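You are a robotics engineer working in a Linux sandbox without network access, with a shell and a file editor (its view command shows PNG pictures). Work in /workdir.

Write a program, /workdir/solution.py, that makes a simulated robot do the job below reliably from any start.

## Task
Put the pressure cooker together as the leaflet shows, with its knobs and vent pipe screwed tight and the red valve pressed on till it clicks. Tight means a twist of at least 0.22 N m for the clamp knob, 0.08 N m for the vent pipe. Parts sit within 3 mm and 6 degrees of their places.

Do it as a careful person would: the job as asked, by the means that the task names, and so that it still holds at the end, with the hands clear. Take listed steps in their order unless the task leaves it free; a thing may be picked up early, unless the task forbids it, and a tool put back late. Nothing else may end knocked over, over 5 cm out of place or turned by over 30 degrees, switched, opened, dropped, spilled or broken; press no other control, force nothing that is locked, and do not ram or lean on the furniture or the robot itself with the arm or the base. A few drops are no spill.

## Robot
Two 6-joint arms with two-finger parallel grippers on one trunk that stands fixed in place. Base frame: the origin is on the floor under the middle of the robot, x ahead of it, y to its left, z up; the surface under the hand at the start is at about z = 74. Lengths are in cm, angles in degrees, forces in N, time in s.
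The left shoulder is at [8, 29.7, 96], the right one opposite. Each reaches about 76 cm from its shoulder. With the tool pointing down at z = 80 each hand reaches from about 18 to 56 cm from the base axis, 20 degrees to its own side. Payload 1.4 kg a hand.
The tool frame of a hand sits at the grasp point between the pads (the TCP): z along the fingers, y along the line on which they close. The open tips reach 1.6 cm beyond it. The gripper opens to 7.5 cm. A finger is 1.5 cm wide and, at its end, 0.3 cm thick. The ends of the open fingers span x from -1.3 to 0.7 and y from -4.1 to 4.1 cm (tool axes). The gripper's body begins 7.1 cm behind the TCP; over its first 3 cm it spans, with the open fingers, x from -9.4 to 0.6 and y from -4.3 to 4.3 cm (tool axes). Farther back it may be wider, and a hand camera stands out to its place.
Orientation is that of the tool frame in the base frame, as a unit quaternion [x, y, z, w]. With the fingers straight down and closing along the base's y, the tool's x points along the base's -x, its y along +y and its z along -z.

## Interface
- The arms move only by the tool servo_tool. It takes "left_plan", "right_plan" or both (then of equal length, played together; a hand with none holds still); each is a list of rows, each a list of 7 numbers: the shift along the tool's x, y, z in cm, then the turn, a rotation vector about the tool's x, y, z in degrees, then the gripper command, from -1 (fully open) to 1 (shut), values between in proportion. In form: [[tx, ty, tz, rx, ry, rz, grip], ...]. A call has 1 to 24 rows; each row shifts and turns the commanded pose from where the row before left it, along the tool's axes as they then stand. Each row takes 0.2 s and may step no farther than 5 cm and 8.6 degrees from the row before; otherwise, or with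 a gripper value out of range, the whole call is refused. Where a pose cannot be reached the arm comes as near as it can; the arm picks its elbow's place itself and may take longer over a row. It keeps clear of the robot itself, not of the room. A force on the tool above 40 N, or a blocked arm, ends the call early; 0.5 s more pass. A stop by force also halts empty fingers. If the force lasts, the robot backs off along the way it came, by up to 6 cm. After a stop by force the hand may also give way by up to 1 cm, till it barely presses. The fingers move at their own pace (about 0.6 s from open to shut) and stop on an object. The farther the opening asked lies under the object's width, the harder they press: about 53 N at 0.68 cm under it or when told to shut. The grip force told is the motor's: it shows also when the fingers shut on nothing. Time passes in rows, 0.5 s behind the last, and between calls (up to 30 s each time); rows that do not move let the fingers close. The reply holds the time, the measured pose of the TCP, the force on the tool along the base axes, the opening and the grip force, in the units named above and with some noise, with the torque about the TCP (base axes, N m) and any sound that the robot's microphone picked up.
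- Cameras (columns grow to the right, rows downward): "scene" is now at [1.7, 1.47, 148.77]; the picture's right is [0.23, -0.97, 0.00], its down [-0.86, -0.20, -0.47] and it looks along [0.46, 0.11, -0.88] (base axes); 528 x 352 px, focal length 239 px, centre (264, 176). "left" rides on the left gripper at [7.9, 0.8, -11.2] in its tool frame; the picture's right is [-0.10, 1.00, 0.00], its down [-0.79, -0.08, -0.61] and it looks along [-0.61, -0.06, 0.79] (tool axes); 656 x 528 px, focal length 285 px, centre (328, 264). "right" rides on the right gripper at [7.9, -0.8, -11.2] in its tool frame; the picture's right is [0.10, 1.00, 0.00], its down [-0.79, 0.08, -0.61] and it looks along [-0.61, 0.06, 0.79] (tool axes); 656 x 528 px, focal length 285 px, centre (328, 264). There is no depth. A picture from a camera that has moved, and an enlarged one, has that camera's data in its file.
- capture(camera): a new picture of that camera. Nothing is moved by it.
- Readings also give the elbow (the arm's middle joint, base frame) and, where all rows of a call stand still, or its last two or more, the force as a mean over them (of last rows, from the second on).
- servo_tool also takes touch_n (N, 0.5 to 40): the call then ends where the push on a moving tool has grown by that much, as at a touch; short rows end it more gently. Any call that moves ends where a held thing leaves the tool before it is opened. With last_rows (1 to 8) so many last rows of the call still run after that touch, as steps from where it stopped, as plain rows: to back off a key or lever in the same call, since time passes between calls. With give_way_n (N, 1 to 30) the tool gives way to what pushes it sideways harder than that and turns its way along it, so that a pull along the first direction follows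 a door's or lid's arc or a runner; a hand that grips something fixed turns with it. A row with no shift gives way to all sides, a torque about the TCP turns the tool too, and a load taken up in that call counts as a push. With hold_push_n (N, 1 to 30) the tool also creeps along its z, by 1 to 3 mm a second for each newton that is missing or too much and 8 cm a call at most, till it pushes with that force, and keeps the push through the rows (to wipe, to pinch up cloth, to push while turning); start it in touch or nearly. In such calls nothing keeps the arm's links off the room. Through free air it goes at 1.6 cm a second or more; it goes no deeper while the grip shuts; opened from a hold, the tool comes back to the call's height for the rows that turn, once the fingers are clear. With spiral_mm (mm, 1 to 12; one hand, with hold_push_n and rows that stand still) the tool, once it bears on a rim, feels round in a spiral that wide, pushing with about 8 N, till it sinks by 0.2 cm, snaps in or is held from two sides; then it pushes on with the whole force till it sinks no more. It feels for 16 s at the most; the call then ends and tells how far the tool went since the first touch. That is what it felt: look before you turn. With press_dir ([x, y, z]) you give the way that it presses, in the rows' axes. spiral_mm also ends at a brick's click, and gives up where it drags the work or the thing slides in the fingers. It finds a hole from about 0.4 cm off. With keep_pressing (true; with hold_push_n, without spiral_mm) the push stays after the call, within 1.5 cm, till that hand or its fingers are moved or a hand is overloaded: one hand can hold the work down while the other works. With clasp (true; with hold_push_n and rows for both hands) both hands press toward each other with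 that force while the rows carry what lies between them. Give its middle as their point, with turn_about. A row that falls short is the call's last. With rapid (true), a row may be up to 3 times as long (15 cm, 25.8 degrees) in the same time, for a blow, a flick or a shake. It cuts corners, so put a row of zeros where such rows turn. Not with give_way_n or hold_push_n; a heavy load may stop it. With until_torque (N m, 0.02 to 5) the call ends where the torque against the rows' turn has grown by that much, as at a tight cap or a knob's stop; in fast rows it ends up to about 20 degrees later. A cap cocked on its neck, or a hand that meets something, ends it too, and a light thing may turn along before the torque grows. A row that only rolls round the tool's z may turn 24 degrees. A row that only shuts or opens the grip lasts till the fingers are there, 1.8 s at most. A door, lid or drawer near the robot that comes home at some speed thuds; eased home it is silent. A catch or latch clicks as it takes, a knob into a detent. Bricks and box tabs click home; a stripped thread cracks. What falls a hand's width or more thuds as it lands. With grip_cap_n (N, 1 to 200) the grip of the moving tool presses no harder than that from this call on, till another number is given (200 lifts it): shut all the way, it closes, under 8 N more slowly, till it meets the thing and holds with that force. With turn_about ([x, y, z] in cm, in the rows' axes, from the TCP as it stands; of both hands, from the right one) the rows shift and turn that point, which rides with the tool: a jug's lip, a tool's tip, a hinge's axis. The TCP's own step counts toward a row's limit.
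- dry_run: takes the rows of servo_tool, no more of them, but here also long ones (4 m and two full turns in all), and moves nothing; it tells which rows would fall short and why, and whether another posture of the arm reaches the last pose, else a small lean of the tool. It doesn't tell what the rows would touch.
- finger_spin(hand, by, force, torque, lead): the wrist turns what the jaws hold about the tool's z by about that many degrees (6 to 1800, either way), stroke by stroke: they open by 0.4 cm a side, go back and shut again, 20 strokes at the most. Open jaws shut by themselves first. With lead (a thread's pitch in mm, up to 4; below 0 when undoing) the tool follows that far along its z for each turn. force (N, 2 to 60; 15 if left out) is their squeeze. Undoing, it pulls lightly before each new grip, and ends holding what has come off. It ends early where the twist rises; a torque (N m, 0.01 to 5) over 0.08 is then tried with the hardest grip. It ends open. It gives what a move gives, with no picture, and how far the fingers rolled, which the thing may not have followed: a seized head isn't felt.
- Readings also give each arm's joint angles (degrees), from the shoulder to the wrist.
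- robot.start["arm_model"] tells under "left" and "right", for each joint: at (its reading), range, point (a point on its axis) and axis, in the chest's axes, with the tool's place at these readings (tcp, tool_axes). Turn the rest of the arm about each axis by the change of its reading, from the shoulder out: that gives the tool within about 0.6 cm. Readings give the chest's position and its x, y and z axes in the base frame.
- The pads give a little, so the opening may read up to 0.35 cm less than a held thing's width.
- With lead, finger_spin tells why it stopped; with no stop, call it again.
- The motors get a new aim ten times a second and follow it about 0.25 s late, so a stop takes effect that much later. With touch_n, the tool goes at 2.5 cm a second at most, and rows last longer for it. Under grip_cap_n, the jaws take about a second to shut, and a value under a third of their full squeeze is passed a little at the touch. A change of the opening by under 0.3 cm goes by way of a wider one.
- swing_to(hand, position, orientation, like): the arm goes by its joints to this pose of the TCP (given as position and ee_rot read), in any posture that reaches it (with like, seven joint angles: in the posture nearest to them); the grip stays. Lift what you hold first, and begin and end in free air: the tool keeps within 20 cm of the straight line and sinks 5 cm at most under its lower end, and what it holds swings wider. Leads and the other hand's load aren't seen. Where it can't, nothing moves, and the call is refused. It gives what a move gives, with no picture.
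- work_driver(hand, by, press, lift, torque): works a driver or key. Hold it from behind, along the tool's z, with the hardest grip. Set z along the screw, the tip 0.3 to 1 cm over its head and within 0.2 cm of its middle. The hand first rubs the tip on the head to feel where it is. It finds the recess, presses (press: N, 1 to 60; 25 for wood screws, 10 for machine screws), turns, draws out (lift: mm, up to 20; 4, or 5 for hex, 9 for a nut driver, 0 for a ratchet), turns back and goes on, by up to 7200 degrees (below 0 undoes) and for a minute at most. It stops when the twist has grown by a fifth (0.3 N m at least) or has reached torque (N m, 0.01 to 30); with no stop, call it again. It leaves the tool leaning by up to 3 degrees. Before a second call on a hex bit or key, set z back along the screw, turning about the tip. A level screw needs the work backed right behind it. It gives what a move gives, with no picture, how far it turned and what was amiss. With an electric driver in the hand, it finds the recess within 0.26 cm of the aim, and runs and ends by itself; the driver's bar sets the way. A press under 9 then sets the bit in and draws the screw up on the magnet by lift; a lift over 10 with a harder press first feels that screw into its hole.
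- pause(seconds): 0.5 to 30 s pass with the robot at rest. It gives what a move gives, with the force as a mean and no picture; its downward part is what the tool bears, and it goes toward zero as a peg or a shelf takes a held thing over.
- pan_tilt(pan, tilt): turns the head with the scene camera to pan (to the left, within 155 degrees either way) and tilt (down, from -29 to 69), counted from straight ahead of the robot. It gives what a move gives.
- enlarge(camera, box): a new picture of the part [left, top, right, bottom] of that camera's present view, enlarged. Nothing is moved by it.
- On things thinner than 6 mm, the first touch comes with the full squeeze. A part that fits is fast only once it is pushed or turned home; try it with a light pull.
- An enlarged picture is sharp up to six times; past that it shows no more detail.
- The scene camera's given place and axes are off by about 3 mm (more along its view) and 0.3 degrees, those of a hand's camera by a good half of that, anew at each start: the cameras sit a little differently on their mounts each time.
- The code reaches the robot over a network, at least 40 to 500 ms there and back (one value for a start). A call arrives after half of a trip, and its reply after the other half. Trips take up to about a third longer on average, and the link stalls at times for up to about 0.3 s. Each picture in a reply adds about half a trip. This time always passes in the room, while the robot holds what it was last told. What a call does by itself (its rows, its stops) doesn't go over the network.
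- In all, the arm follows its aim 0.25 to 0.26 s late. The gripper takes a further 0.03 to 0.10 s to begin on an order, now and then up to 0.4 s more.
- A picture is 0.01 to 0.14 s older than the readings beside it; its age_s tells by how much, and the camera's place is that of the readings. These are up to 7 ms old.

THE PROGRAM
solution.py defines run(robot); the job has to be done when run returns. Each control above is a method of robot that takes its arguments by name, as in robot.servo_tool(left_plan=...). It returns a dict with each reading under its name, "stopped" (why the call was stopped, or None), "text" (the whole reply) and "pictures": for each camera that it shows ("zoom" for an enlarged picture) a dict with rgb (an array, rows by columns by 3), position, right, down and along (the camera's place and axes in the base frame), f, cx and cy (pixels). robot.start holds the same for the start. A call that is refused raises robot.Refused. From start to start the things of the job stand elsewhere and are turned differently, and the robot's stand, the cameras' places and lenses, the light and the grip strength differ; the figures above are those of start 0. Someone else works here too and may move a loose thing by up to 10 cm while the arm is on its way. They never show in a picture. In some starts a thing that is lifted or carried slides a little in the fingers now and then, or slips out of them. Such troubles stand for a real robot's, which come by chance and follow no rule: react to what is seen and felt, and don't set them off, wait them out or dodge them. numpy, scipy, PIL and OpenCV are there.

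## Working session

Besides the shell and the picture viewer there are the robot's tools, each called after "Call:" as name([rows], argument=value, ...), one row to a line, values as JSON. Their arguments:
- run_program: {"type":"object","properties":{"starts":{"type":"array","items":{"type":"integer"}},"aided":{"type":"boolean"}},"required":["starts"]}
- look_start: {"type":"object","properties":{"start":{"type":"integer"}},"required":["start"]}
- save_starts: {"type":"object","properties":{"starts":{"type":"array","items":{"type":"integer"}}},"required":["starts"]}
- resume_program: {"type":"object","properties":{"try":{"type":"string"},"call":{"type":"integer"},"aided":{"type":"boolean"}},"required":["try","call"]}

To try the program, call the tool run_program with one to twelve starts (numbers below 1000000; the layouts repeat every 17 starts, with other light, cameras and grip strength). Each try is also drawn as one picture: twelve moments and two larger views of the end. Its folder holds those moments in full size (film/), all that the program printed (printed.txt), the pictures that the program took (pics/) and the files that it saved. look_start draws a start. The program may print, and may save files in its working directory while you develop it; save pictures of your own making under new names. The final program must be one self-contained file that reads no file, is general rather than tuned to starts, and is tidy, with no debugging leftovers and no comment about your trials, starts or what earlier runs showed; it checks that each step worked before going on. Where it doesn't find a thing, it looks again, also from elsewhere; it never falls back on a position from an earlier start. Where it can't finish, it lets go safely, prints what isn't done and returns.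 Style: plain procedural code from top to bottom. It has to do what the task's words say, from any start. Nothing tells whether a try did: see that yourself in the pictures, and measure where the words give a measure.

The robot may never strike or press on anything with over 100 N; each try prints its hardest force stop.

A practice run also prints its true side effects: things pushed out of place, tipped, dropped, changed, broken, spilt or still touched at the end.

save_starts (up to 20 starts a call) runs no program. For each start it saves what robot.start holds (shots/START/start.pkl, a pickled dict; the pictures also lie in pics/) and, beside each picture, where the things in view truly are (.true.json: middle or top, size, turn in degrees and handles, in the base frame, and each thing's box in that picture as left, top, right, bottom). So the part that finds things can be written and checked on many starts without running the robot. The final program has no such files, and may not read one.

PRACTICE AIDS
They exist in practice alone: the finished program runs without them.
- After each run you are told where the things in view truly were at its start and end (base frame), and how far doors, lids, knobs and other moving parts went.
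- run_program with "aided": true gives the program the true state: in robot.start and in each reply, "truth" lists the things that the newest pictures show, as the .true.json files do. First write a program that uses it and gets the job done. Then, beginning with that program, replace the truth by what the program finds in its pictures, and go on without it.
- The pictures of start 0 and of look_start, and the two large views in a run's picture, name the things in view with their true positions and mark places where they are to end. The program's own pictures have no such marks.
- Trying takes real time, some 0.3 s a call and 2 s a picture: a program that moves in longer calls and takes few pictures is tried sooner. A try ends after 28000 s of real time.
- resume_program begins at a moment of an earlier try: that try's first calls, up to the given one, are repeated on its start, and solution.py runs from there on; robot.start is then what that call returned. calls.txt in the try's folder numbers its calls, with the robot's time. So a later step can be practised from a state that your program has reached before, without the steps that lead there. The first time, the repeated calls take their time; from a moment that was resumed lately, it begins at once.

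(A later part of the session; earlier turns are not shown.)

```bash
cd /workdir && cat src/d_arm.py
```

```text
# ---------------------------------------------------------------- the arms

UPPER_ARM, FOREARM, FOREARM_BEND, WRIST_LINK = 26.4, 25.23, 13.75, 7.38
WRIST_TO_TCP = np.array([4.38, 0.0, 16.65])
# Spread of the unknown differences between where a hand is read and where it is: joint offsets,
# sag, tilt and shift of the arm's foot, shift of the tool, and a part that each move renews.
ERROR_SPREAD = np.array([1, 1.5, 2, 1.5, 1.5, 3.5] + [0.8] * 3 + [0.5] * 2 + [0.4] * 3
                        + [0.15] * 3 + [0.1] * 3 + [0.35] * 3)


class Unfinished(Exception):
    """The job cannot go on."""


def camera_mount(picture, tool):
    """Where a hand's camera sits in the tool frame, made out from how it sees the open fingers."""
    view, fingers = make_view(picture), Thing("fingers", tool)
    given = view.pose
    fit_edges([view], [fingers], [freedom([view], [0.2] * 3, [0.2] * 3)], (7, 5, 3.5, 2.5, 1.8, 1.3))
    return inv(tool) @ (view.pose if fingers.score > 0.7 else given)


def make_arm(start, side):
    model = start["arm_model"][side]
    chest = np.array(start["chest position"])
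    foot = chest + [*model["point"][0][:2], model["point"][1][2]]
    tool = pose(start[f"{side}_position"], Rotation.from_quat(start[f"{side}_ee_rot"]).as_matrix())
    return SimpleNamespace(side=side, sign=1 if side == "left" else -1, foot=foot,
                           camera=camera_mount(start["pictures"][side], tool),
                           error=np.zeros(len(ERROR_SPREAD)), spread=np.diag(ERROR_SPREAD ** 2),
                           aim=tool, droop=np.zeros(6), grip=-1.0, held=None, hold=None)


def joints_for(arm, T):
    """Joint angles for a tool pose, and the slack (about cm) to the nearest limit of reach."""
    wrist = T[:3, 3] - T[:3, :3] @ WRIST_TO_TCP - arm.foot
    swing = heading(wrist)
    M = rot([0, 0, -swing]) @ T[:3, :3]
    pitch = np.arctan2(M[0, 2], M[2, 2]) % (2 * np.pi)
    out = np.hypot(wrist[0], wrist[1]) - 2 - WRIST_LINK * np.sin(pitch)
    up = wrist[2] - WRIST_LINK * np.cos(pitch)
    span = np.hypot(out, up)
    bend = np.arccos(np.clip((span ** 2 - UPPER_ARM ** 2 - FOREARM ** 2)
                             / (2 * UPPER_ARM * FOREARM), -1, 1))
    shoulder = np.arctan2(out, up) - np.arctan2(FOREARM * np.sin(bend),
                                                UPPER_ARM + FOREARM * np.cos(bend))
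    shoulder, elbow = np.degrees(shoulder), np.degrees(bend) + FOREARM_BEND
    q = np.array([swing, shoulder, elbow, np.degrees(pitch) - shoulder - elbow,
                  -np.degrees(np.arcsin(np.clip(M[1, 2], -1, 1))),
                  np.degrees(np.arctan2(M[1, 0], M[1, 1]))])
    free = min(110 - abs(q[0]), 88 + q[1], 170 - q[2], 88 - abs(q[3]), 88 - abs(q[4]), 118 - abs(q[5]))
    return q, min(UPPER_ARM + FOREARM - span, free / 4)


def chain(arm, q):
    """The tool pose at these joint angles, with a point and the axis of each joint."""
    base = rot([0, 0, q[0]])
    points = [arm.foot, arm.foot + 2 * base[:, 0]]
    for length, angle in ((UPPER_ARM, q[1]), (FOREARM, q[1] + q[2] - FOREARM_BEND),
                          (WRIST_LINK, sum(q[1:4]))):
        points.append(points[-1] + length * (base @ rot([0, angle, 0]))[:, 2])
    wrist = base @ rot([0, sum(q[1:4]), 0]) @ rot([q[4], 0, 0])
    R = wrist @ rot([0, 0, q[5]])
    axes = np.array([UP, base[:, 1], base[:, 1], base[:, 1], wrist[:, 0], R[:, 2]])
    return pose(points[-1] + R @ WRIST_TO_TCP, R), np.array(points + points[-1:]), axes


def error_terms(arm, T):
    """How each unknown of the arm's error shifts (cm) and turns (radians) the tool at T."""
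    _, points, axes = chain(arm, joints_for(arm, T)[0])
    points, axes = np.vstack([points, arm.foot, arm.foot]), np.vstack([axes, np.eye(3)[:2]])
    turns = np.radians(np.c_[np.cross(axes, T[:3, 3] - points), axes].T)
    levers = (np.cross(T[:3, 3] - 12 * T[:3, 2] - points, -UP) * axes).sum(1) / 40
    shifts = np.eye(6)[:, :3]
    return np.hstack([turns[:, :6], (turns * levers)[:, 1:4], turns[:, 6:], shifts,
                      shifts @ T[:3, :3], shifts, np.radians(np.eye(6)[:, 3:])])


def corrected(arm, T, sign=1):
    """The true pose for a read one; with sign -1, the reading for a true pose."""
    return twisted(T, sign * error_terms(arm, T) @ arm.error)


def reading(job, arm, name):
    return np.array(job.now[f"{arm.side}_{name}"], float)


def read_pose(job, arm):
    return pose(reading(job, arm, "position"), Rotation.from_quat(reading(job, arm, "ee_rot")).as_matrix())


def hand_pose(job, arm):
    return corrected(arm, read_pose(job, arm))


def gap_of(job, arm):
    return float(reading(job, arm, "finger_gap"))


def rows_through(poses, grip, step):
    """Rows that lead through the poses in steps of at most `step` cm and 8.2 degrees."""
    rows = []
    for A, B in zip(poses, poses[1:]):
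        count = max(1, int(np.ceil(max(norm(B[:3, 3] - A[:3, 3]) / step,
                                       norm(rotvec(B @ inv(A))) / min(8.2, 4 * step)))))
        for k in range(count):
            change = inv(blend(A, B, k / count)) @ blend(A, B, (k + 1) / count)
            rows.append([*map(float, change[:3, 3]), *map(float, rotvec(change)), float(grip)])
    return rows


def play(job, arm, rows, **options):
    """Runs rows and keeps track of the commanded pose; gives the reason of an early stop, or None."""
    before = read_pose(job, arm)
    for first in range(0, len(rows), 24):
        job.now = job.robot.servo_tool(**{f"{arm.side}_plan": rows[first:first + 24]}, **options)
        dev_call(job, arm, rows[first:first + 24])  # DEV
        for row in rows[first:first + 24]:
            arm.aim = arm.aim @ pose(row[:3], rot(row[3:6]))
        if job.now["stopped"] or "out of reach" in job.now["text"] or "hold_push_n" in options:
            arm.aim = twisted(read_pose(job, arm), arm.droop)
        if job.now["stopped"]:
            break
    change = twist_between(before, read_pose(job, arm))
    kept = np.exp(-norm(change[:3]) / 15 - 1.5 * norm(change[3:]) - 0.1)
    fade = np.r_[np.ones(len(ERROR_SPREAD) - 6), np.full(6, kept)]
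    arm.error = arm.error * fade
    arm.spread = arm.spread * np.outer(fade, fade) + np.diag((1 - fade ** 2) * ERROR_SPREAD ** 2)
    if arm.held:
        arm.held.pose = hand_pose(job, arm) @ arm.hold
    return job.now["stopped"]


def move(job, arm, targets, step=3.0, **options):
    """Commands the hand through true poses, in straight lines."""
    poses = [arm.aim] + [twisted(corrected(arm, T, -1), arm.droop) for T in targets]
    return play(job, arm, rows_through(poses, arm.grip, step), **options)


def learn_droop(job, arm):
    """In free air: takes up by how much the soft joints leave the hand off its command."""
    miss = twist_between(read_pose(job, arm), arm.aim) - arm.droop
    arm.droop = arm.droop + miss * np.interp(norm(miss[:3]), (0.2, 0.6), (0.6, 0.9))


def settle(job, arm, target, within=0.12, tries=4, **options):
    """Moves through free air to a true pose and works off what the joints' friction leaves."""
    for _ in range(tries):
        stop = move(job, arm, [target], 1.5, **options)
        miss = twist_between(hand_pose(job, arm), target)
        if stop or (norm(miss[:2]) < within and abs(miss[2]) < 1.5 * within and norm(miss[3:]) < 0.02):
            return stop
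        learn_droop(job, arm)
    return None


def set_gap(job, arm, gap, **options):
    arm.grip = float(np.clip(1 - 2 * gap / FULL_GAP, -1, 1))
    play(job, arm, [[0, 0, 0, 0, 0, 0, arm.grip]], **options)


def room_for(job, balls, ignore=(), table=True):
    """The least distance from balls (x, y, z, radius) to the things, the table and the robot."""
    points, radii = balls[:, :3], balls[:, 3]
    beam = np.maximum(points[:, 0] - 15, points[:, 2] - 87)
    feet = np.hypot(points[:, 0] - 6, np.abs(points[:, 1]) - 30) - 6
    least = (np.min([beam, feet] + [points[:, 2] - TABLE_Z] * table, axis=0) - radii).min()
    for thing in job.things.values():
        near = np.linalg.norm(points - thing.pose[:3, 3], axis=1) - radii < thing.shape.size + 4
        if near.any() and thing not in ignore:
            least = min(least, (distance_to(thing, points[near]) - radii[near]).min())
    return float(least)


def hand_room(job, T, gap, ignore=()):
    balls = hand_balls(gap)
    return room_for(job, np.c_[apply(T, balls[:, :3]), balls[:, 3]], ignore)


def thing_room(job, thing, T, ignore=()):
    skin = apply(T, thing.shape.skin)
    return room_for(job, np.c_[skin, np.zeros(len(skin))], [thing, *ignore])


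def by_joints(arm, A, B):
    """Poses after A up to B along which the joints turn evenly, each one row apart or less."""
    qa, qb = joints_for(arm, A)[0], joints_for(arm, B)[0]
    coarse = [chain(arm, qa + t * (qb - qa))[0] for t in np.linspace(0, 1, 9)]
    rows = max(max(norm(Q[:3, 3] - P[:3, 3]) / 3.9, norm(rotvec(Q @ inv(P))) / 8)
               for P, Q in zip(coarse, coarse[1:]))
    count = int(8 * rows) + 1
    return [chain(arm, qa + (k + 1) / count * (qb - qa))[0] for k in range(count)]


def raised(arm, T, z):
    """A pose at height z or more over T, drawn in and leaning as far as the reach asks."""
    T = shifted(T, max(0, z - T[2, 3]) * UP)
    outward = toward(heading(T[:3, 3] - arm.foot))
    for _ in range(12):
        if joints_for(arm, T)[1] > 0.5:
            break
        T = shifted(turned(T, 2 * np.cross(outward, UP)), -0.4 * outward)
    return T


def travel(job, arm, target):
    """Takes the hand through free air to a true pose, no higher than the things in the way ask."""
    start, gap = hand_pose(job, arm), gap_of(job, arm)
    load = [arm.held] if arm.held else []

    def room(T):
        return min([hand_room(job, T, gap, load)] + [thing_room(job, t, T @ arm.hold) for t in load])

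    at_start, at_end = room(start), room(target)
    best = None
    for z in (0, 82, 85, 88, 91, 94, 97, 100, 104):
        stations = [start] + [raised(arm, T, z) for T in (start, target) if T[2, 3] < z] + [target]
        path = [T for A, B in zip(stations, stations[1:]) for T in by_joints(arm, A, B)]
        lack = 0.0
        for A, B in zip([start] + path, path):
            for T in (blend(A, B, 0.5), B):
                wanted = min(1.8, at_start + 0.25 * norm(T[:3, 3] - start[:3, 3]) - 0.2,
                             at_end + 0.25 * norm(T[:3, 3] - target[:3, 3]) - 0.2)
                lack = max(lack, wanted - room(T))
        if best is None or lack < best[0]:
            best = (lack, path)
        if lack <= 0:
            break
    dev_note(job, "travel", target[:3, 3], "via", z, "lack", round(best[0], 2))  # DEV
    if move(job, arm, best[1], 4.2):
        raise Unfinished("the arm met something on its way")
    learn_droop(job, arm)


def park(job, arm):
    """Takes an empty hand to its own side, out of the scene camera's way."""
    travel(job, arm, tool_pose(arm.foot + [6, 25 * arm.sign, 5], 76 * arm.sign, 0))
```

```bash
cd /workdir && cat src/e_look.py src/f_hand.py
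```

```text
# ---------------------------------------------------------------- looking

SMALL_KINDS = ("knob", "vent", "valve", "weight")
LEAST_SCORE = 0.58


def enlarged(job, camera, view, points, margin=1.15):
    """An enlarged picture of the camera's present view that holds the points."""
    pixels = project(view, points)
    middle = (pixels.min(0) + pixels.max(0)) / 2
    half = view.size * np.clip(margin * (np.ptp(pixels, axis=0) / view.size).max(), 1 / 6, 1) / 2
    middle = np.clip(middle, half, view.size - half)
    box = [int(round(v)) for v in (*(middle - half), *(middle + half))]
    zoom = make_view(job.robot.enlarge(camera=camera, box=box)["pictures"]["zoom"])
    dev_count(job)  # DEV
    zoom.pose = view.pose.copy()
    return zoom


def hide(view, points, grow=0.0):
    hull = cv2.convexHull(np.clip(project(view, points), -1e4, 1e4).astype(np.int32))
    cv2.fillConvexPoly(view.hidden, hull, 1)
    cv2.polylines(view.hidden, [hull], True, 1, max(1, int(2 * grow)))


def hide_hand(view, tool, gap, grow):
    body = [(x, y, z) for x in (-9.4, 0.7) for y in (-6.5, 6.5) for z in (-5.7, -11)]
    for corners in [body] + [finger_points(gap, side) for side in SIDES]:
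        hide(view, apply(tool, corners), grow)


def hide_arms(job, view):
    """Masks both arms in a view of the scene camera."""
    ball = unit(np.array(list(np.ndindex(3, 3, 3))) - 1.0)
    for arm in job.arms.values():
        tool = hand_pose(job, arm)
        joints = chain(arm, joints_for(arm, tool)[0])[1]
        links = [(joints[1], joints[2], 7), (joints[2], joints[3], 5.5), (joints[3], joints[4], 4.5),
                 (joints[4], apply(tool, (-4.4, 0, -9)), 4),
                 (apply(tool, (0, 0, -13)), apply(tool, (8.6, 0, -12.2)), 3)]
        for a, b, radius in links:
            hide(view, np.vstack([a + radius * ball, b + radius * ball]))
        hide_hand(view, tool, gap_of(job, arm), 0.003 * view.f)


def scene_view(job, points):
    view = enlarged(job, "scene", job.scene, points)
    hide_arms(job, view)
    return view


def hand_views(job, arm, close_up=None):
    """The hand camera's picture, and an enlarged one of some points, with the hand masked."""
    job.now = {**job.now, **job.robot.capture(camera=arm.side)}
    dev_count(job)  # DEV
    views = [make_view(job.now["pictures"][arm.side])]
    tool = corrected(arm, views[0].pose @ inv(arm.camera))
    views[0].pose = tool @ arm.camera
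    if close_up is not None:
        views.append(enlarged(job, arm.side, views[0], close_up))
        views[1].fine = True
    for view in views:
        hide_hand(view, tool, gap_of(job, arm), 0.006 * view.f)
    return views


def around(thing, extra=1.0):
    """The corners of a box round a thing, for an enlarged picture."""
    skin = apply(thing.pose, thing.shape.skin)
    return np.array([np.where(corner, skin.max(0) + extra, skin.min(0) - extra)
                     for corner in np.ndindex(2, 2, 2)])


def riders(job, thing):
    """A thing and all that is mounted on it."""
    return [thing] + [t for other in job.things.values() if other.on is thing for t in riders(job, other)]


def own_freedom(job, arm, thing):
    """The ways in which a thing may lie otherwise than it is thought to."""
    if arm and thing is arm.held:
        tool = thing.pose @ inv(arm.hold)
        return freedom([thing], np.array([1, 0.3, 1]) * thing.doubt + 0.02,
                       np.array([4, 15, 4] if thing.kind != "ring" else [10, 15, 10]) * thing.doubt + 0.2, tool, apply(tool, PAD))
    loose = thing.on is not None or thing.kind in SMALL_KINDS
    return freedom(riders(job, thing), np.array([1, 1, 0.6 if loose else 0.05]) * thing.doubt,
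                   np.array([10 * loose, 10 * loose, 5]) * thing.doubt)


def borne_out(group):
    seen = sum(t.seen for t in group)
    return seen > 15 and sum(t.score * t.seen for t in group) > LEAST_SCORE * seen


def look(job, arm, wanted, close_up=None, overhead=None):
    """Looks from the hand and refines the arm's error and the poses of the wanted things.

    `close_up` and `overhead` are points to take in with an enlarged picture of the hand's camera
    and of the scene camera.  Nothing is changed unless the pictures bear out all the wanted
    things; tells whether they do.
    """
    own = hand_views(job, arm, close_up)
    views = own + ([] if overhead is None else [scene_view(job, overhead)])
    tool = own[0].pose @ inv(arm.camera)
    if arm.held:
        arm.held.pose = tool @ arm.hold
    everything = list(job.things.values())
    free = wanted + [arm.held] * (arm.held is not None and arm.held not in wanted)
    things = [t for t in everything if t.kind == "board" or any(t in riders(job, f) for f in free)
              or (t.doubt < 0.3 and in_sight(own[0], apply(t.pose, t.shape.skin)).mean() > 0.2)]
    others = [t for t in everything if t not in things]
    terms = error_terms(arm, tool)
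    basis = np.linalg.cholesky(terms @ arm.spread @ terms.T + np.diag([1e-4] * 3 + [1e-7] * 3))
    carried = own + [t for t in things if t is arm.held]

    def freedoms():
        return ([SimpleNamespace(members=carried, basis=basis, about=tool[:3, 3])]
                + [own_freedom(job, arm, t) for t in free])

    before = [m.pose for m in views + everything]  # DEV
    found, posterior = best_fit(views, things, others, freedoms, [riders(job, t) for t in wanted])
    dev_look(job, arm, views, things, before, everything, found)  # DEV
    if not found:
        return False
    true_tool = own[0].pose @ inv(arm.camera)
    gain = arm.spread @ terms.T @ np.linalg.inv(basis @ basis.T)
    arm.error = arm.error + gain @ twist_between(tool, true_tool)
    arm.spread = arm.spread - gain @ basis @ (np.eye(6) - posterior[:6, :6]) @ basis.T @ gain.T
    for thing in wanted:
        thing.doubt = min(thing.doubt, 0.08)
    if arm.held:
        arm.hold = inv(true_tool) @ arm.held.pose
    return True


def best_fit(views, things, others, freedoms, groups, most=8):
    """Fits from several starting points till two agree; keeps the best if it bears out the groups."""
    members = views + things
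    before = [m.pose for m in members]
    random = np.random.RandomState(0)
    fits = []
    while len(fits) < most:
        for member, was in zip(members, before):
            member.pose = was
        ways = freedoms()
        start = random.randn(6 * len(ways)) * (len(fits) > 1) * 0.8
        blur = (4, 2.5, 1.8, 1.3) if len(fits) == 1 else (10, 7, 5, 3.5, 2.5, 1.8, 1.3)
        merit, posterior = fit_edges(views, things, ways, blur, others, start)
        fits.append(SimpleNamespace(
            merit=merit, posterior=posterior, found=all(map(borne_out, groups)),
            poses=[m.pose for m in members], scores=[(t.score, t.seen) for t in things]))
        fits.sort(key=lambda fit: -fit.merit)
        if len(fits) > 1 and fits[0].found and fits[1].merit > 0.985 * fits[0].merit:
            break
    DEV.fit = (len(fits), fits[0].poses)  # DEV
    for member, where in zip(members, fits[0].poses if fits[0].found else before):
        member.pose = where
    for thing, (score, seen) in zip(things, fits[0].scores):
        thing.score, thing.seen = score, seen
    return fits[0].found, fits[0].posterior


# ---------------------------------------------------------------- gripping and setting down

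SPINS = np.arange(-180, 180, 7.5)
LEANS = np.arange(0, 51, 5.0)


class Lost(Exception):
    """A thing is not where it was thought to be."""


def grip_on(thing, spin, lean):
    """The tool's pose in a thing's own frame, with a pad on either side of where it is held."""
    T = tool_pose((0, 0, 0), spin, lean)
    point = thing.grip_height * UP - (RING_RADIUS * T[:3, 1] if thing.kind == "ring" else 0)
    return shifted(T, point - T[:3, :3] @ PAD)


def ease_of(job, arm, T, gap, ignore, rise=4.0):
    """How well a tool pose and the way down to it suit the arm; below 0 they do not."""
    slack = min(joints_for(arm, shifted(T, z * UP))[1] for z in (0, rise)) - 0.6
    if slack < 0:
        return slack - 1
    balls = hand_balls(gap)
    balls = np.c_[apply(T, balls[:, :3]), balls[:, 3]]
    bulk, fingers = balls[balls[:, 3] > 0], balls[balls[:, 3] == 0]
    board = job.things["board"]
    beside = room_for(job, np.vstack([fingers + [0, 0, z, 0] for z in (0, 1.2, 2.5)]),
                      [*ignore, board], table=False)
    below = min(distance_to(board, fingers[:, :3]).min(), fingers[:, 2].min() - TABLE_Z)
    margins = np.array([0.4 * slack, room_for(job, bulk, ignore) - 0.6, beside - 0.3, 4 * below - 0.4])
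    return margins.min() if margins.min() < 0 else np.minimum(margins, 1).prod()


def ease_table(job, arm, thing, where, gap, leans=LEANS, ignore=(), rise=4.0):
    """The ease of each grip (spin by lean) on a thing that stands at `where`."""
    table = np.zeros((len(SPINS), len(leans)))
    for i, j in np.ndindex(table.shape):
        T = where @ grip_on(thing, SPINS[i], leans[j])
        table[i, j] = ease_of(job, arm, T, gap, [thing, *ignore], rise)
        if table[i, j] > 0:
            aside = abs(wrap(heading(T[:3, 1]) - 90 - heading(where[:3, 3] - arm.foot)))
            table[i, j] *= 1 - 0.002 * aside - 0.005 * abs(180 - lean_of(T) - 15)
            table[i, j] *= 1 - 0.8 * hidden_share(job, thing, where, apply(T, arm.camera[:3, 3]))
    return table


def hidden_share(job, thing, where, eye):
    """How much of a small thing at `where` the other things hide from the eye."""
    if thing.kind not in SMALL_KINDS:
        return 0.0
    across = unit(np.cross(eye - where[:3, 3], UP))
    points = np.array([apply(where, z * UP) + s * across for z in (0.5, 1.5) for s in (-0.7, 0, 0.7)])
    hidden = np.zeros(len(points), bool)
    for other in job.things.values():
        if other is not thing and norm(other.pose[:3, 3] - where[:3, 3]) < other.shape.size + 8:
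            back = inv(other.pose)
            hidden |= covered(other.shape, apply(back, points), apply(back, eye))
    return hidden.mean()


def best_grip(thing, here, there, leans=LEANS):
    """The ease of the best grip for both ends of a carry, that grip, and the spin on the way."""
    if thing.kind == "lid":
        both = np.where(np.minimum(here, there) > 0, here * there, np.minimum(here, there))
        i, j = np.unravel_index(both.argmax(), both.shape)
        return both[i, j], grip_on(thing, SPINS[i], leans[j]), pose()
    least = np.minimum(here.max(0), there.max(0))
    both = np.where(least > 0, here.max(0) * there.max(0), least)
    j = both.argmax()
    first, last = SPINS[here[:, j].argmax()], SPINS[there[:, j].argmax()]
    return both[j], grip_on(thing, first, leans[j]), level_pose((0, 0, 0), last - first)


def opening_for(thing, spare=0.7):
    return min(FULL_GAP, thing.width + 2 * spare)


def holds(job, arm):
    return abs(gap_of(job, arm) - arm.held.width + 0.1) < 0.4


def let_go(job, arm, spare=0.7):
    if arm.held:
        arm.held.doubt = 0.2
    thing, arm.held = arm.held, None
    set_gap(job, arm, gap_of(job, arm) + 2 * spare)
    return thing


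def rise(job, arm, height):
    here = hand_pose(job, arm)
    return move(job, arm, [raised(arm, here, here[2, 3] + height)], 1.5)


def pick(job, arm, thing, grip):
    """Takes a thing with the given grip and lifts it clear."""
    small = thing.kind in SMALL_KINDS
    set_gap(job, arm, opening_for(thing))
    travel(job, arm, raised(arm, thing.pose @ grip, (thing.pose @ grip)[2, 3] + 5))
    for height in (2.5 + (thing.kind == "vent"), 0):
        thing.doubt = max(thing.doubt, 0.4)
        if not look(job, arm, [thing], around(thing) if small else None):
            raise Lost(thing)
        if settle(job, arm, shifted(thing.pose @ grip, height * UP), touch_n=12):
            rise(job, arm, 5)
            raise Lost(thing)
    if look(job, arm, [thing]):
        settle(job, arm, thing.pose @ grip, within=0.15, touch_n=12)
    dev_report(job, [thing.kind])  # DEV
    before = hand_pose(job, arm)
    set_gap(job, arm, 0)
    arm.held, arm.hold = thing, inv(before) @ thing.pose
    arm.hold[1, 3] = inv(grip)[1, 3]
    if thing.kind == "ring":
        arm.hold = inv(shifted(grip, (inv(arm.hold) - grip)[2, 3] * UP))
    thing.on, thing.doubt = None, 0.25
    rise(job, arm, 3)
    learn_droop(job, arm)
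    dev_note(job, "picked", thing.kind, "gap", gap_of(job, arm))  # DEV
    check_hold(job, arm)


def check_hold(job, arm):
    """Makes sure that the thing is still in the fingers, and sees how it lies there."""
    thing = arm.held
    for doubt in (0.25, 0.6):
        thing.doubt = doubt
        if holds(job, arm) and look(job, arm, [thing]):
            dev_note(job, "hold", inv(arm.hold)[:3, 3], "lean", 180 - lean_of(inv(arm.hold)))  # DEV
            return
    raise Lost(thing)


def upright_at(seat, like):
    """The seat's pose, spun about its axis to come as near as it can to the pose `like`."""
    return shifted(turned(like, turn_onto(like[:3, 2], seat[:3, 2])), seat[:3, 3] - like[:3, 3])


def line_up(job, arm, base, seat, height, within=0.12):
    """Holds the thing at a height over its seat on the base, by sight."""
    thing = arm.held
    for attempt in range(5):
        goal = shifted(base.pose @ seat, height * UP)
        if thing.kind != "lid":
            goal = upright_at(goal, thing.pose)
        miss = twist_between(goal, thing.pose)
        dev_note(job, "line_up", thing.kind, height, "miss", miss[:3], np.degrees(miss[3:]))  # DEV
        if attempt and norm(miss[:2]) < within and abs(miss[2]) < 0.3 and norm(miss[3:]) < 0.02:
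            return
        settle(job, arm, goal @ inv(arm.hold), within, touch_n=8)
        look_at_work(job, arm, base)


def look_at_work(job, arm, base, doubt=0.1):
    """Sees the held thing and the base that it goes on, from the hand and from above."""
    thing, pot = arm.held, job.things["pot"]
    if not holds(job, arm):
        raise Lost(thing)
    close_up = around(thing, 1.5) if thing.kind in SMALL_KINDS else None
    overhead = np.vstack([apply(pot.pose, pot.shape.skin), apply(thing.pose, thing.shape.skin)])
    for spread in (doubt, 0.5):
        thing.doubt, pot.doubt = max(spread, 0.15), spread
        if look(job, arm, [thing, pot], close_up, overhead):
            return
    check_hold(job, arm)
    raise Lost(pot)
```

```bash
cd /workdir && cat src/g_screw.py src/h_steps.py src/y_dev.py exp/m1.py exp/s3.py
```

```text
# ---------------------------------------------------------------- screwing

PITCH = 0.125


def best_stroke(job, arm, thing):
    """The longest clockwise stroke that the arm has room for: its worth, lean, first and last spin."""
    table = ease_table(job, arm, thing, pose(thing.pose[:3, 3]), opening_for(thing, 0.5), rise=2.0)
    strokes = [(-99, 0, 0, 0)]
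    for j, lean in enumerate(LEANS):
        free = np.flatnonzero(table[:, j] > 0.02)
        for run in np.split(free, np.flatnonzero(np.diff(free) > 1) + 1):
            if len(run) > 3:
                middle, half = SPINS[run].mean(), min(np.ptp(SPINS[run]), 180) / 2
                strokes.append((2 * half - 2 * lean, lean, middle + half, middle - half))
    return max(strokes)


def turn(job, arm, about, angle, shift=(0, 0, 0), pace=8.0, **options):
    """Turns the hand about an upright axis, by `pace` degrees a row, shifting it on the way."""
    start = hand_pose(job, arm)
    parts = np.linspace(0, 1, int(abs(angle) / pace) + 2)[1:]
    return move(job, arm, [shifted(turned(start, t * angle * UP, about), t * np.array(shift))
                           for t in parts], **options)


def height_over(thing, base, seat):
    return (thing.pose[:3, 3] - (base.pose @ seat)[:3, 3])[2]


def spin_of(T):
    return wrap(heading(T[:3, 1]) - 90)


def take_hold(job, arm, thing, spin, lean):
    """Swings the open fingers round a part on its stud to a spin, looks, and shuts them on it."""
    grip, pot = grip_on(thing, spin, lean), job.things["pot"]
    was = spin_of(hand_pose(job, arm))
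    spins = np.linspace(was, spin, int(abs(spin - was) / 8) + 2)
    move(job, arm, [pose(thing.pose[:3, 3]) @ grip_on(thing, s, lean) for s in spins])
    thing.doubt, pot.doubt = 0.1, 0.25
    if not look(job, arm, [thing, pot], around(thing, 1.5)):
        raise Lost(thing)
    learn_droop(job, arm)
    settle(job, arm, pose(thing.pose[:3, 3]) @ grip, within=0.2)
    set_gap(job, arm, 0)
    return abs(gap_of(job, arm) - thing.width + 0.1) < 0.4


def come_over(job, arm, thing, spin, lean):
    """Brings the open fingers down round a part on its stud."""
    grip, pot = grip_on(thing, spin, lean), job.things["pot"]
    set_gap(job, arm, opening_for(thing, 0.5))
    travel(job, arm, raised(arm, pose(thing.pose[:3, 3]) @ grip, thing.pose[2, 3] + 6.5))
    for height in (3, 0):
        thing.doubt, pot.doubt = 0.3, 0.3
        if not look(job, arm, [thing, pot], around(thing, 1.5)):
            raise Lost(thing)
        settle(job, arm, pose(thing.pose[:3, 3] + height * UP) @ grip, 0.15, touch_n=10)


def twist_on(job, arm):
    """The torque against a clockwise turn, as a mean while the hand stands still."""
    play(job, arm, [[0, 0, 0, 0, 0, 0, arm.grip]] * 5)
    return reading(job, arm, "wrist_torque")[2]


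def screw(job, thing, seat, turns, stop_at=None, tight_at=None):
    pot = job.things["pot"]
    worth, lean, first, last, side = max((*best_stroke(job, arm, thing), arm.side) for arm in job.arms.values())
    arm = job.arms[side]
    dev_note(job, "screw", thing.kind, side, lean, first, last)  # DEV
    for other in job.arms.values():
        if other is not arm:
            park(job, other)
    come_over(job, arm, thing, (first + last) / 2, lean)
    home, done = thing.pose[:3, 3].copy(), 0.0
    while done < 360 * turns:
        take_hold(job, arm, thing, first, lean)
        dev_screw(job, thing, seat, done)  # DEV
        start = hand_pose(job, arm)
        axis, back = thing.pose[:3, 3], (home - thing.pose[:3, 3]) * [1, 1, 0]
        dev_checkpoint(job, f"{thing.kind}_{DEV.calls}")  # DEV
        stop = turn(job, arm, axis, last - first, back - 0.1 * UP, until_torque=stop_at)
        dev_note(job, "stroke", stop, reading(job, arm, "wrist_force"), reading(job, arm, "wrist_torque"))  # DEV
        thing.pose = shifted(thing.pose, back * (not stop))
        done += spin_of(start) - spin_of(hand_pose(job, arm))
        if stop:
            return arm
        set_gap(job, arm, opening_for(thing, 0.5))
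    return arm


def creep(job, arm, thing, most, step=4):
    start, axis = hand_pose(job, arm), thing.pose[:3, 3]
    for angle in range(step, most + 1, step):
        move(job, arm, [turned(start, -angle * UP, axis)])
        yield twist_on(job, arm)


# ---------------------------------------------------------------- the steps of the job

def draw_pot(job, arm, goal):
    """Slides the pot over the board, with the shut fingers hooked inside its rim."""
    pot = job.things["pot"]
    set_gap(job, arm, 0)
    for _ in range(4):
        if norm(goal - pot.pose[:3, 3]) < 1.2:
            return
        for height in (4, 2.5):
            way = goal - pot.pose[:3, 3]
            inside = pot.pose[:3, 3] + 3.5 * unit(way) + (RING_SEAT - 0.8) * UP
            hooks = [tool_pose(inside, heading(inside - arm.foot), lean) for lean in LEANS[2:]]
            hook = next((T for T in hooks if joints_for(arm, shifted(T, 4 * UP))[1] > 1), hooks[-1])
            travel(job, arm, shifted(hook, height * UP))
            pot.doubt = max(pot.doubt, 0.4)
            if not look(job, arm, [pot]):
                raise Lost(pot)
        free = next((d for d in np.arange(0, 6, 0.1) if hand_room(job, shifted(hook, d * unit(way)), 0) < 0.1), 4)
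        if move(job, arm, [hook], 1.0, touch_n=10):
            raise Lost(pot)
        end = shifted(hook, way + free * unit(way))
        move(job, arm, [end], 0.8)
        move(job, arm, [shifted(end, (end - hand_pose(job, arm))[:3, 3] * [1, 1, 0])], 0.8)
        pot.pose, pot.doubt = shifted(pot.pose, (hand_pose(job, arm)[:3, 3] - end[:3, 3] + way) * [1, 1, 0]), 0.8
        back = shifted(hand_pose(job, arm), -2 * unit(way))
        move(job, arm, [back, shifted(back, 5 * UP)], 1.5)
        if not look(job, arm, [pot], overhead=around(pot)):
            raise Lost(pot)
        dev_report(job, ["pot"])  # DEV


def fetch(job, arm, thing, base, seat, height):
    """Picks a thing up and holds it at a height over its seat on the base."""
    here = ease_table(job, arm, thing, thing.pose, opening_for(thing))
    there = ease_table(job, arm, thing, shifted(base.pose @ seat, 1.0 * UP * (thing.kind == "ring")), opening_for(thing, 0.4), rise=height + 0.5)
    ease, grip, spin = best_grip(thing, here, there)
    dev_note(job, "plan", thing.kind, round(ease, 2), "yaw", round(heading((thing.pose @ grip)[:3, 1]) - 90), "lean", round(180 - lean_of(grip)), "to yaw", round(heading((base.pose @ seat @ spin @ grip)[:3, 1]) - 90))  # DEV
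    if ease < 0:
        raise Unfinished(f"no grip for the {thing.kind}")
    pick(job, arm, thing, grip)
    travel(job, arm, shifted(base.pose @ seat @ spin, (height + 1) * UP) @ inv(arm.hold))
    look_at_work(job, arm, base)
    line_up(job, arm, base, seat, height)


def lower(job, arm, base, seat, height):
    """Lowers the held thing straight down to a height over its seat; gives the height reached."""
    goal = shifted(base.pose @ seat, height * UP)
    move(job, arm, [(goal if arm.held.kind == "lid" else upright_at(goal, arm.held.pose)) @ inv(arm.hold)], 0.4, touch_n=8)
    return (arm.held.pose[:3, 3] - (base.pose @ seat)[:3, 3])[2]


# ---- development aids (not in the final program)
import os, pickle, time, copy
np.set_printoptions(precision=2, suppress=True, linewidth=170)
DEV = SimpleNamespace(calls=0, looks=0, t0=time.time(), verbose=False, keep=True)

def dev_count(job): DEV.calls += 1
def dev_note(job, *words): print(f"[{DEV.calls} {job.now['time_s']:.0f}s]", *words)
def dev_call(job, arm, rows):
    DEV.calls += 1
    extra = [l for l in job.now['text'].split('\n') if not l.startswith(('left_', 'right_', 'time_s', 'chest', 'head pan', 'left joints', 'right joints'))]
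    if job.now['stopped'] or extra or DEV.verbose:
        dev_note(job, 'call', len(rows), hand_pose(job, arm)[:3, 3], 'F', reading(job, arm, 'wrist_force'), 'T', reading(job, arm, 'wrist_torque'), 'gap', gap_of(job, arm), job.now['stopped'] or '', extra or '')
def dev_overlay(v, things, s=1):
    im = cv2.resize((255 * (v.rgb / 255.) ** .7).astype(np.uint8), None, fx=s, fy=s, interpolation=cv2.INTER_CUBIC)
    edge = cv2.resize(cv2.morphologyEx(v.hidden, cv2.MORPH_GRADIENT, np.ones((2, 2), np.uint8)), im.shape[1::-1], interpolation=cv2.INTER_NEAREST); im[edge > 0] = (90, 120, 255)
    for t in things:
        for u in project(v, visible_edges(v, t, things)[0]) * s:
            cv2.circle(im, (int((u[0] - .5) * 16), int((u[1] - .5) * 16)), 12, (0, 255, 0) if t.score > LEAST_SCORE else (255, 0, 255), -1, cv2.LINE_AA, 4)
    return im
def dev_save(name, ims):
    os.makedirs('looks', exist_ok=True)
    cv2.imwrite(f'looks/{DEV.calls:04d}_{name}.jpg', np.hstack(ims)[..., ::-1], [cv2.IMWRITE_JPEG_QUALITY, 85])
def dev_truth(job):
    out = {}
    for o in job.now.get('truth') or []:
        out.setdefault({'pot': 'pot', 'basket': 'basket', 'ring': 'ring', 'lid': 'lid', 'weight': 'weight', 'knob': 'knob', 'pipe': 'vent', 'valve': 'valve', 'board': 'board'}.get(o['name'].split()[-1], 'x'), []).append(o)
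    return out
def dev_look(job, arm, views, things, before, everything, found):
    tries, poses = DEV.fit
    now = [m.pose for m in views + things]
    for m, p in zip(views + things, poses): m.pose = p
    moved = {id(t): t.pose[:3, 3] - b[:3, 3] for t, b in zip(everything, before[len(views):])}
    T = views[0].pose @ inv(arm.camera); B = before[0] @ inv(arm.camera)
    dev_note(job, 'look', 'OK' if found else 'FAIL', tries, 'hand', T[:3, 3] - B[:3, 3], rotvec(T @ inv(B)), ' '.join(f"{t.kind}:{t.score:.2f}/{t.seen}" + (f"({norm(moved[id(t)]):.2f})" if norm(moved[id(t)]) > .1 else '') for t in things if t.seen))
    ims = [dev_overlay(v, things, 1)[::-1, ::-1] if v.size[1] > 400 else dev_overlay(v, things, 1.5) for v in views]
    dev_save(arm.side, [np.pad(i, ((0, max(0, 528 - len(i))), (0, 0), (0, 0)))[:528] for i in ims])
    if DEV.keep:
        pickle.dump(([(cv2.imencode('.jpg', v.rgb, [cv2.IMWRITE_JPEG_QUALITY, 97])[1], v.pose, v.f, v.centre, cv2.imencode('.png', v.hidden)[1], v.fine) for v in views], [(t.kind, t.pose, t in things, t is arm.held) for t in everything], job.now.get('truth'), T), open(f'looks/{DEV.calls:04d}.pkl', 'wb'))
    for m, p in zip(views + things, now): m.pose = p
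def dev_report(job, kinds):
    tr = dev_truth(job)
    for t in job.things.values():
        if t.kind in kinds and t.kind in tr:
            c = apply(t.pose, [0, 0, t.shape.skin[:, 2].max() / 2]); o = min(tr[t.kind], key=lambda o: norm(c - o['centre']))
            dev_note(job, '  TRUTH', t.kind, o['centre'], 'yaw', o['yaw'], 'tilt', o['tilt'], '| mine', c, round(heading(t.pose[:3, 0]) - 90, 1), round(lean_of(t.pose), 1))
class DevP(pickle.Pickler):
    def reducer_override(self, o):
        if isinstance(o, Thing): return (SimpleNamespace, (), dict(vars(o), shape=None))
        return NotImplemented
def dev_checkpoint(job, name):
    dev_note(job, '=== CHECKPOINT', name)
    state = {k: v for k, v in vars(job).items() if k not in ('robot', 'now')}
    with open(f'cp_{name}.pkl', 'wb') as f: DevP(f).dump((DEV.calls, state))
def dev_resume(robot):
    if robot.start['time_s'] < 0.5: return None
    DEV.calls, state = pickle.load(open(open('/workdir/resume.txt').read().strip(), 'rb'))
    job = SimpleNamespace(robot=robot, now=robot.start, **state)
    new = {}
    for n, t in job.things.items():
        new[id(t)] = T = Thing(t.kind, t.pose); vars(T).update({k: v for k, v in vars(t).items() if k != 'shape'}); T._old = t; job.things[n] = T
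    for t in job.things.values(): t.on = new.get(id(t.on)); del t._old
    for a in job.arms.values(): a.held = new.get(id(a.held))
    return job
def dev_scene(job):
    job.now = {**job.now, **job.robot.capture(camera="scene")}; dev_count(job)
    job.things = dev_things(job)
    job.scene = make_view(job.now['pictures']['scene'])
    T = list(job.things.values())
    views = [scene_view(job, around(t)) for t in T if t.kind in ('pot', 'ring', 'lid')] + [job.scene]
    fit_edges(views, T, [freedom(views, [.5] * 3, [.4] * 3)], (10, 7, 5, 3.5, 2.5, 1.8, 1.3))
    dev_save('scene', [dev_overlay(v, T) for v in views])
def dev_things(job):
    things = {}
    for kind, L in dev_truth(job).items():
        for k, o in enumerate(L):
            if kind == 'x': continue
            z = BOARD_Z if kind == 'board' else o['foot_top_z'][0]
            things[kind + (str(k) if kind == 'knob' else '')] = Thing(kind, level_pose([*o['centre'][:2], z], (o['yaw'] + 90) * (kind in ('pot', 'lid', 'board'))))
    if 'board' not in things: things['board'] = Thing('board', shifted(things['pot'].pose, [-2, -2, 0]))
    return things
def dev_screw(job, t, seat, done):
    pot = job.things['pot']; tr = dev_truth(job)
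    o = min(tr.get(t.kind, [None]), key=lambda o: o and norm(t.pose[:3, 3] - o['centre'])); p = tr.get('pot', [None])[0]
    dev_note(job, f'done {done:.0f} rel seat', (inv(pot.pose @ seat) @ t.pose)[:3, 3], 'lean', round(lean_of(t.pose), 1), *([o['foot_top_z'], 'tilt', o['tilt'], 'rel yaw', wrap(o['yaw'] - p['yaw']), 'pot', p['centre'], p['yaw']] if o and p else []))


def run(robot):
    job = SimpleNamespace(robot=robot, now=robot.start, arms={s: make_arm(robot.start, s) for s in ("left", "right")})
    L, R = job.arms["left"], job.arms["right"]
    job.things = {}
    park(job, L); park(job, R)
    job.now = robot.pan_tilt(pan=10, tilt=54); dev_count(job)
    dev_scene(job)
    T = job.things
    print(list(T))
    pot = T["pot"]
    goal = np.array([max(T["board"].pose[0, 3] - 8.7, 48), 6.5, BOARD_Z])
    draw_pot(job, L, goal)
    park(job, L)
    dev_checkpoint(job, "pot")
    for name, arm, seat, heights in (("basket", R, BASKET_SEAT, (10.5, 2)), ("ring", R, RING_SEAT, (1.2,)), ("lid", L, LID_SEAT, (3.0,))):
        seat = pose(seat * UP)
        fetch(job, arm, T[name], pot, seat, heights[0])
        for h in heights[1:]:
            line_up(job, arm, pot, seat, h)
        dev_report(job, [name, "pot"])
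        dev_note(job, "lowered to", lower(job, arm, pot, seat, 0.2 if name == 'ring' else -0.2), reading(job, arm, "wrist_force"))
        look(job, arm, [T[name], pot], overhead=around(pot)); dev_report(job, [name, "pot"])
        let_go(job, arm)
        T[name].on = pot
        rise(job, arm, 4)
        look(job, arm, [T[name], pot], overhead=around(pot)); dev_report(job, [name, "pot"])
        if name == "ring": park(job, R)
        dev_checkpoint(job, name)
    lid = T["lid"]
    seat = pose([0, STUD_Y, LID_SEAT + LUG_TOP])
    fetch(job, L, T["knob0"], pot, seat, 2.4)
    dev_report(job, ["knob", "pot"])
    dev_checkpoint(job, "knob")


def run(robot):
    job = dev_resume(robot)
    R = job.arms["left"]
    T = job.things; pot = T["pot"]; k = T["vent"]
    def rep(words):
        job.now = {**job.now, **robot.capture(camera="left")}; dev_count(job)
        dev_note(job, words, 'hand', round(spin_of(hand_pose(job, R)), 1), 'aim', round(spin_of(R.aim), 1), 'F', reading(job, R, "wrist_force"), 'T', reading(job, R, "wrist_torque"), 'grip', reading(job, R, 'grasp_force'),
          [(o['name'][-4:], o['centre'], o['yaw']) for o in job.now['truth'] if o['centre'][2] > 80 and o['name'][-4:] in ('pipe', ' pot')])
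    rep('pipe')
    k.width, k.grip_height = GRIPS["vent"]
    _, lean, a, b = best_stroke(job, R, k); print(lean, a, b)
    set_gap(job, R, opening_for(k, 0.5))
    turn(job, R, k.pose[:3, 3], (a + b) / 2 - spin_of(hand_pose(job, R)))
    come_over(job, R, k, (a + b) / 2, lean)
    for n in range(2):
        take_hold(job, R, k, a, lean)
        dev_checkpoint(job, f"body{n}")
        c = k.pose[:3, 3].copy()
        H = hand_pose(job, R)
        rep(0)
        for ang in np.arange(-4, b - a, -4):
            rows = rows_through([R.aim, twisted(corrected(R, turned(H, ang * UP, c), -1), R.droop)], 1, 3)
            play(job, R, rows + [[0, 0, 0, 0, 0, 0, 1]] * 4)
            rep(ang)
        set_gap(job, R, opening_for(k, 0.5))
```

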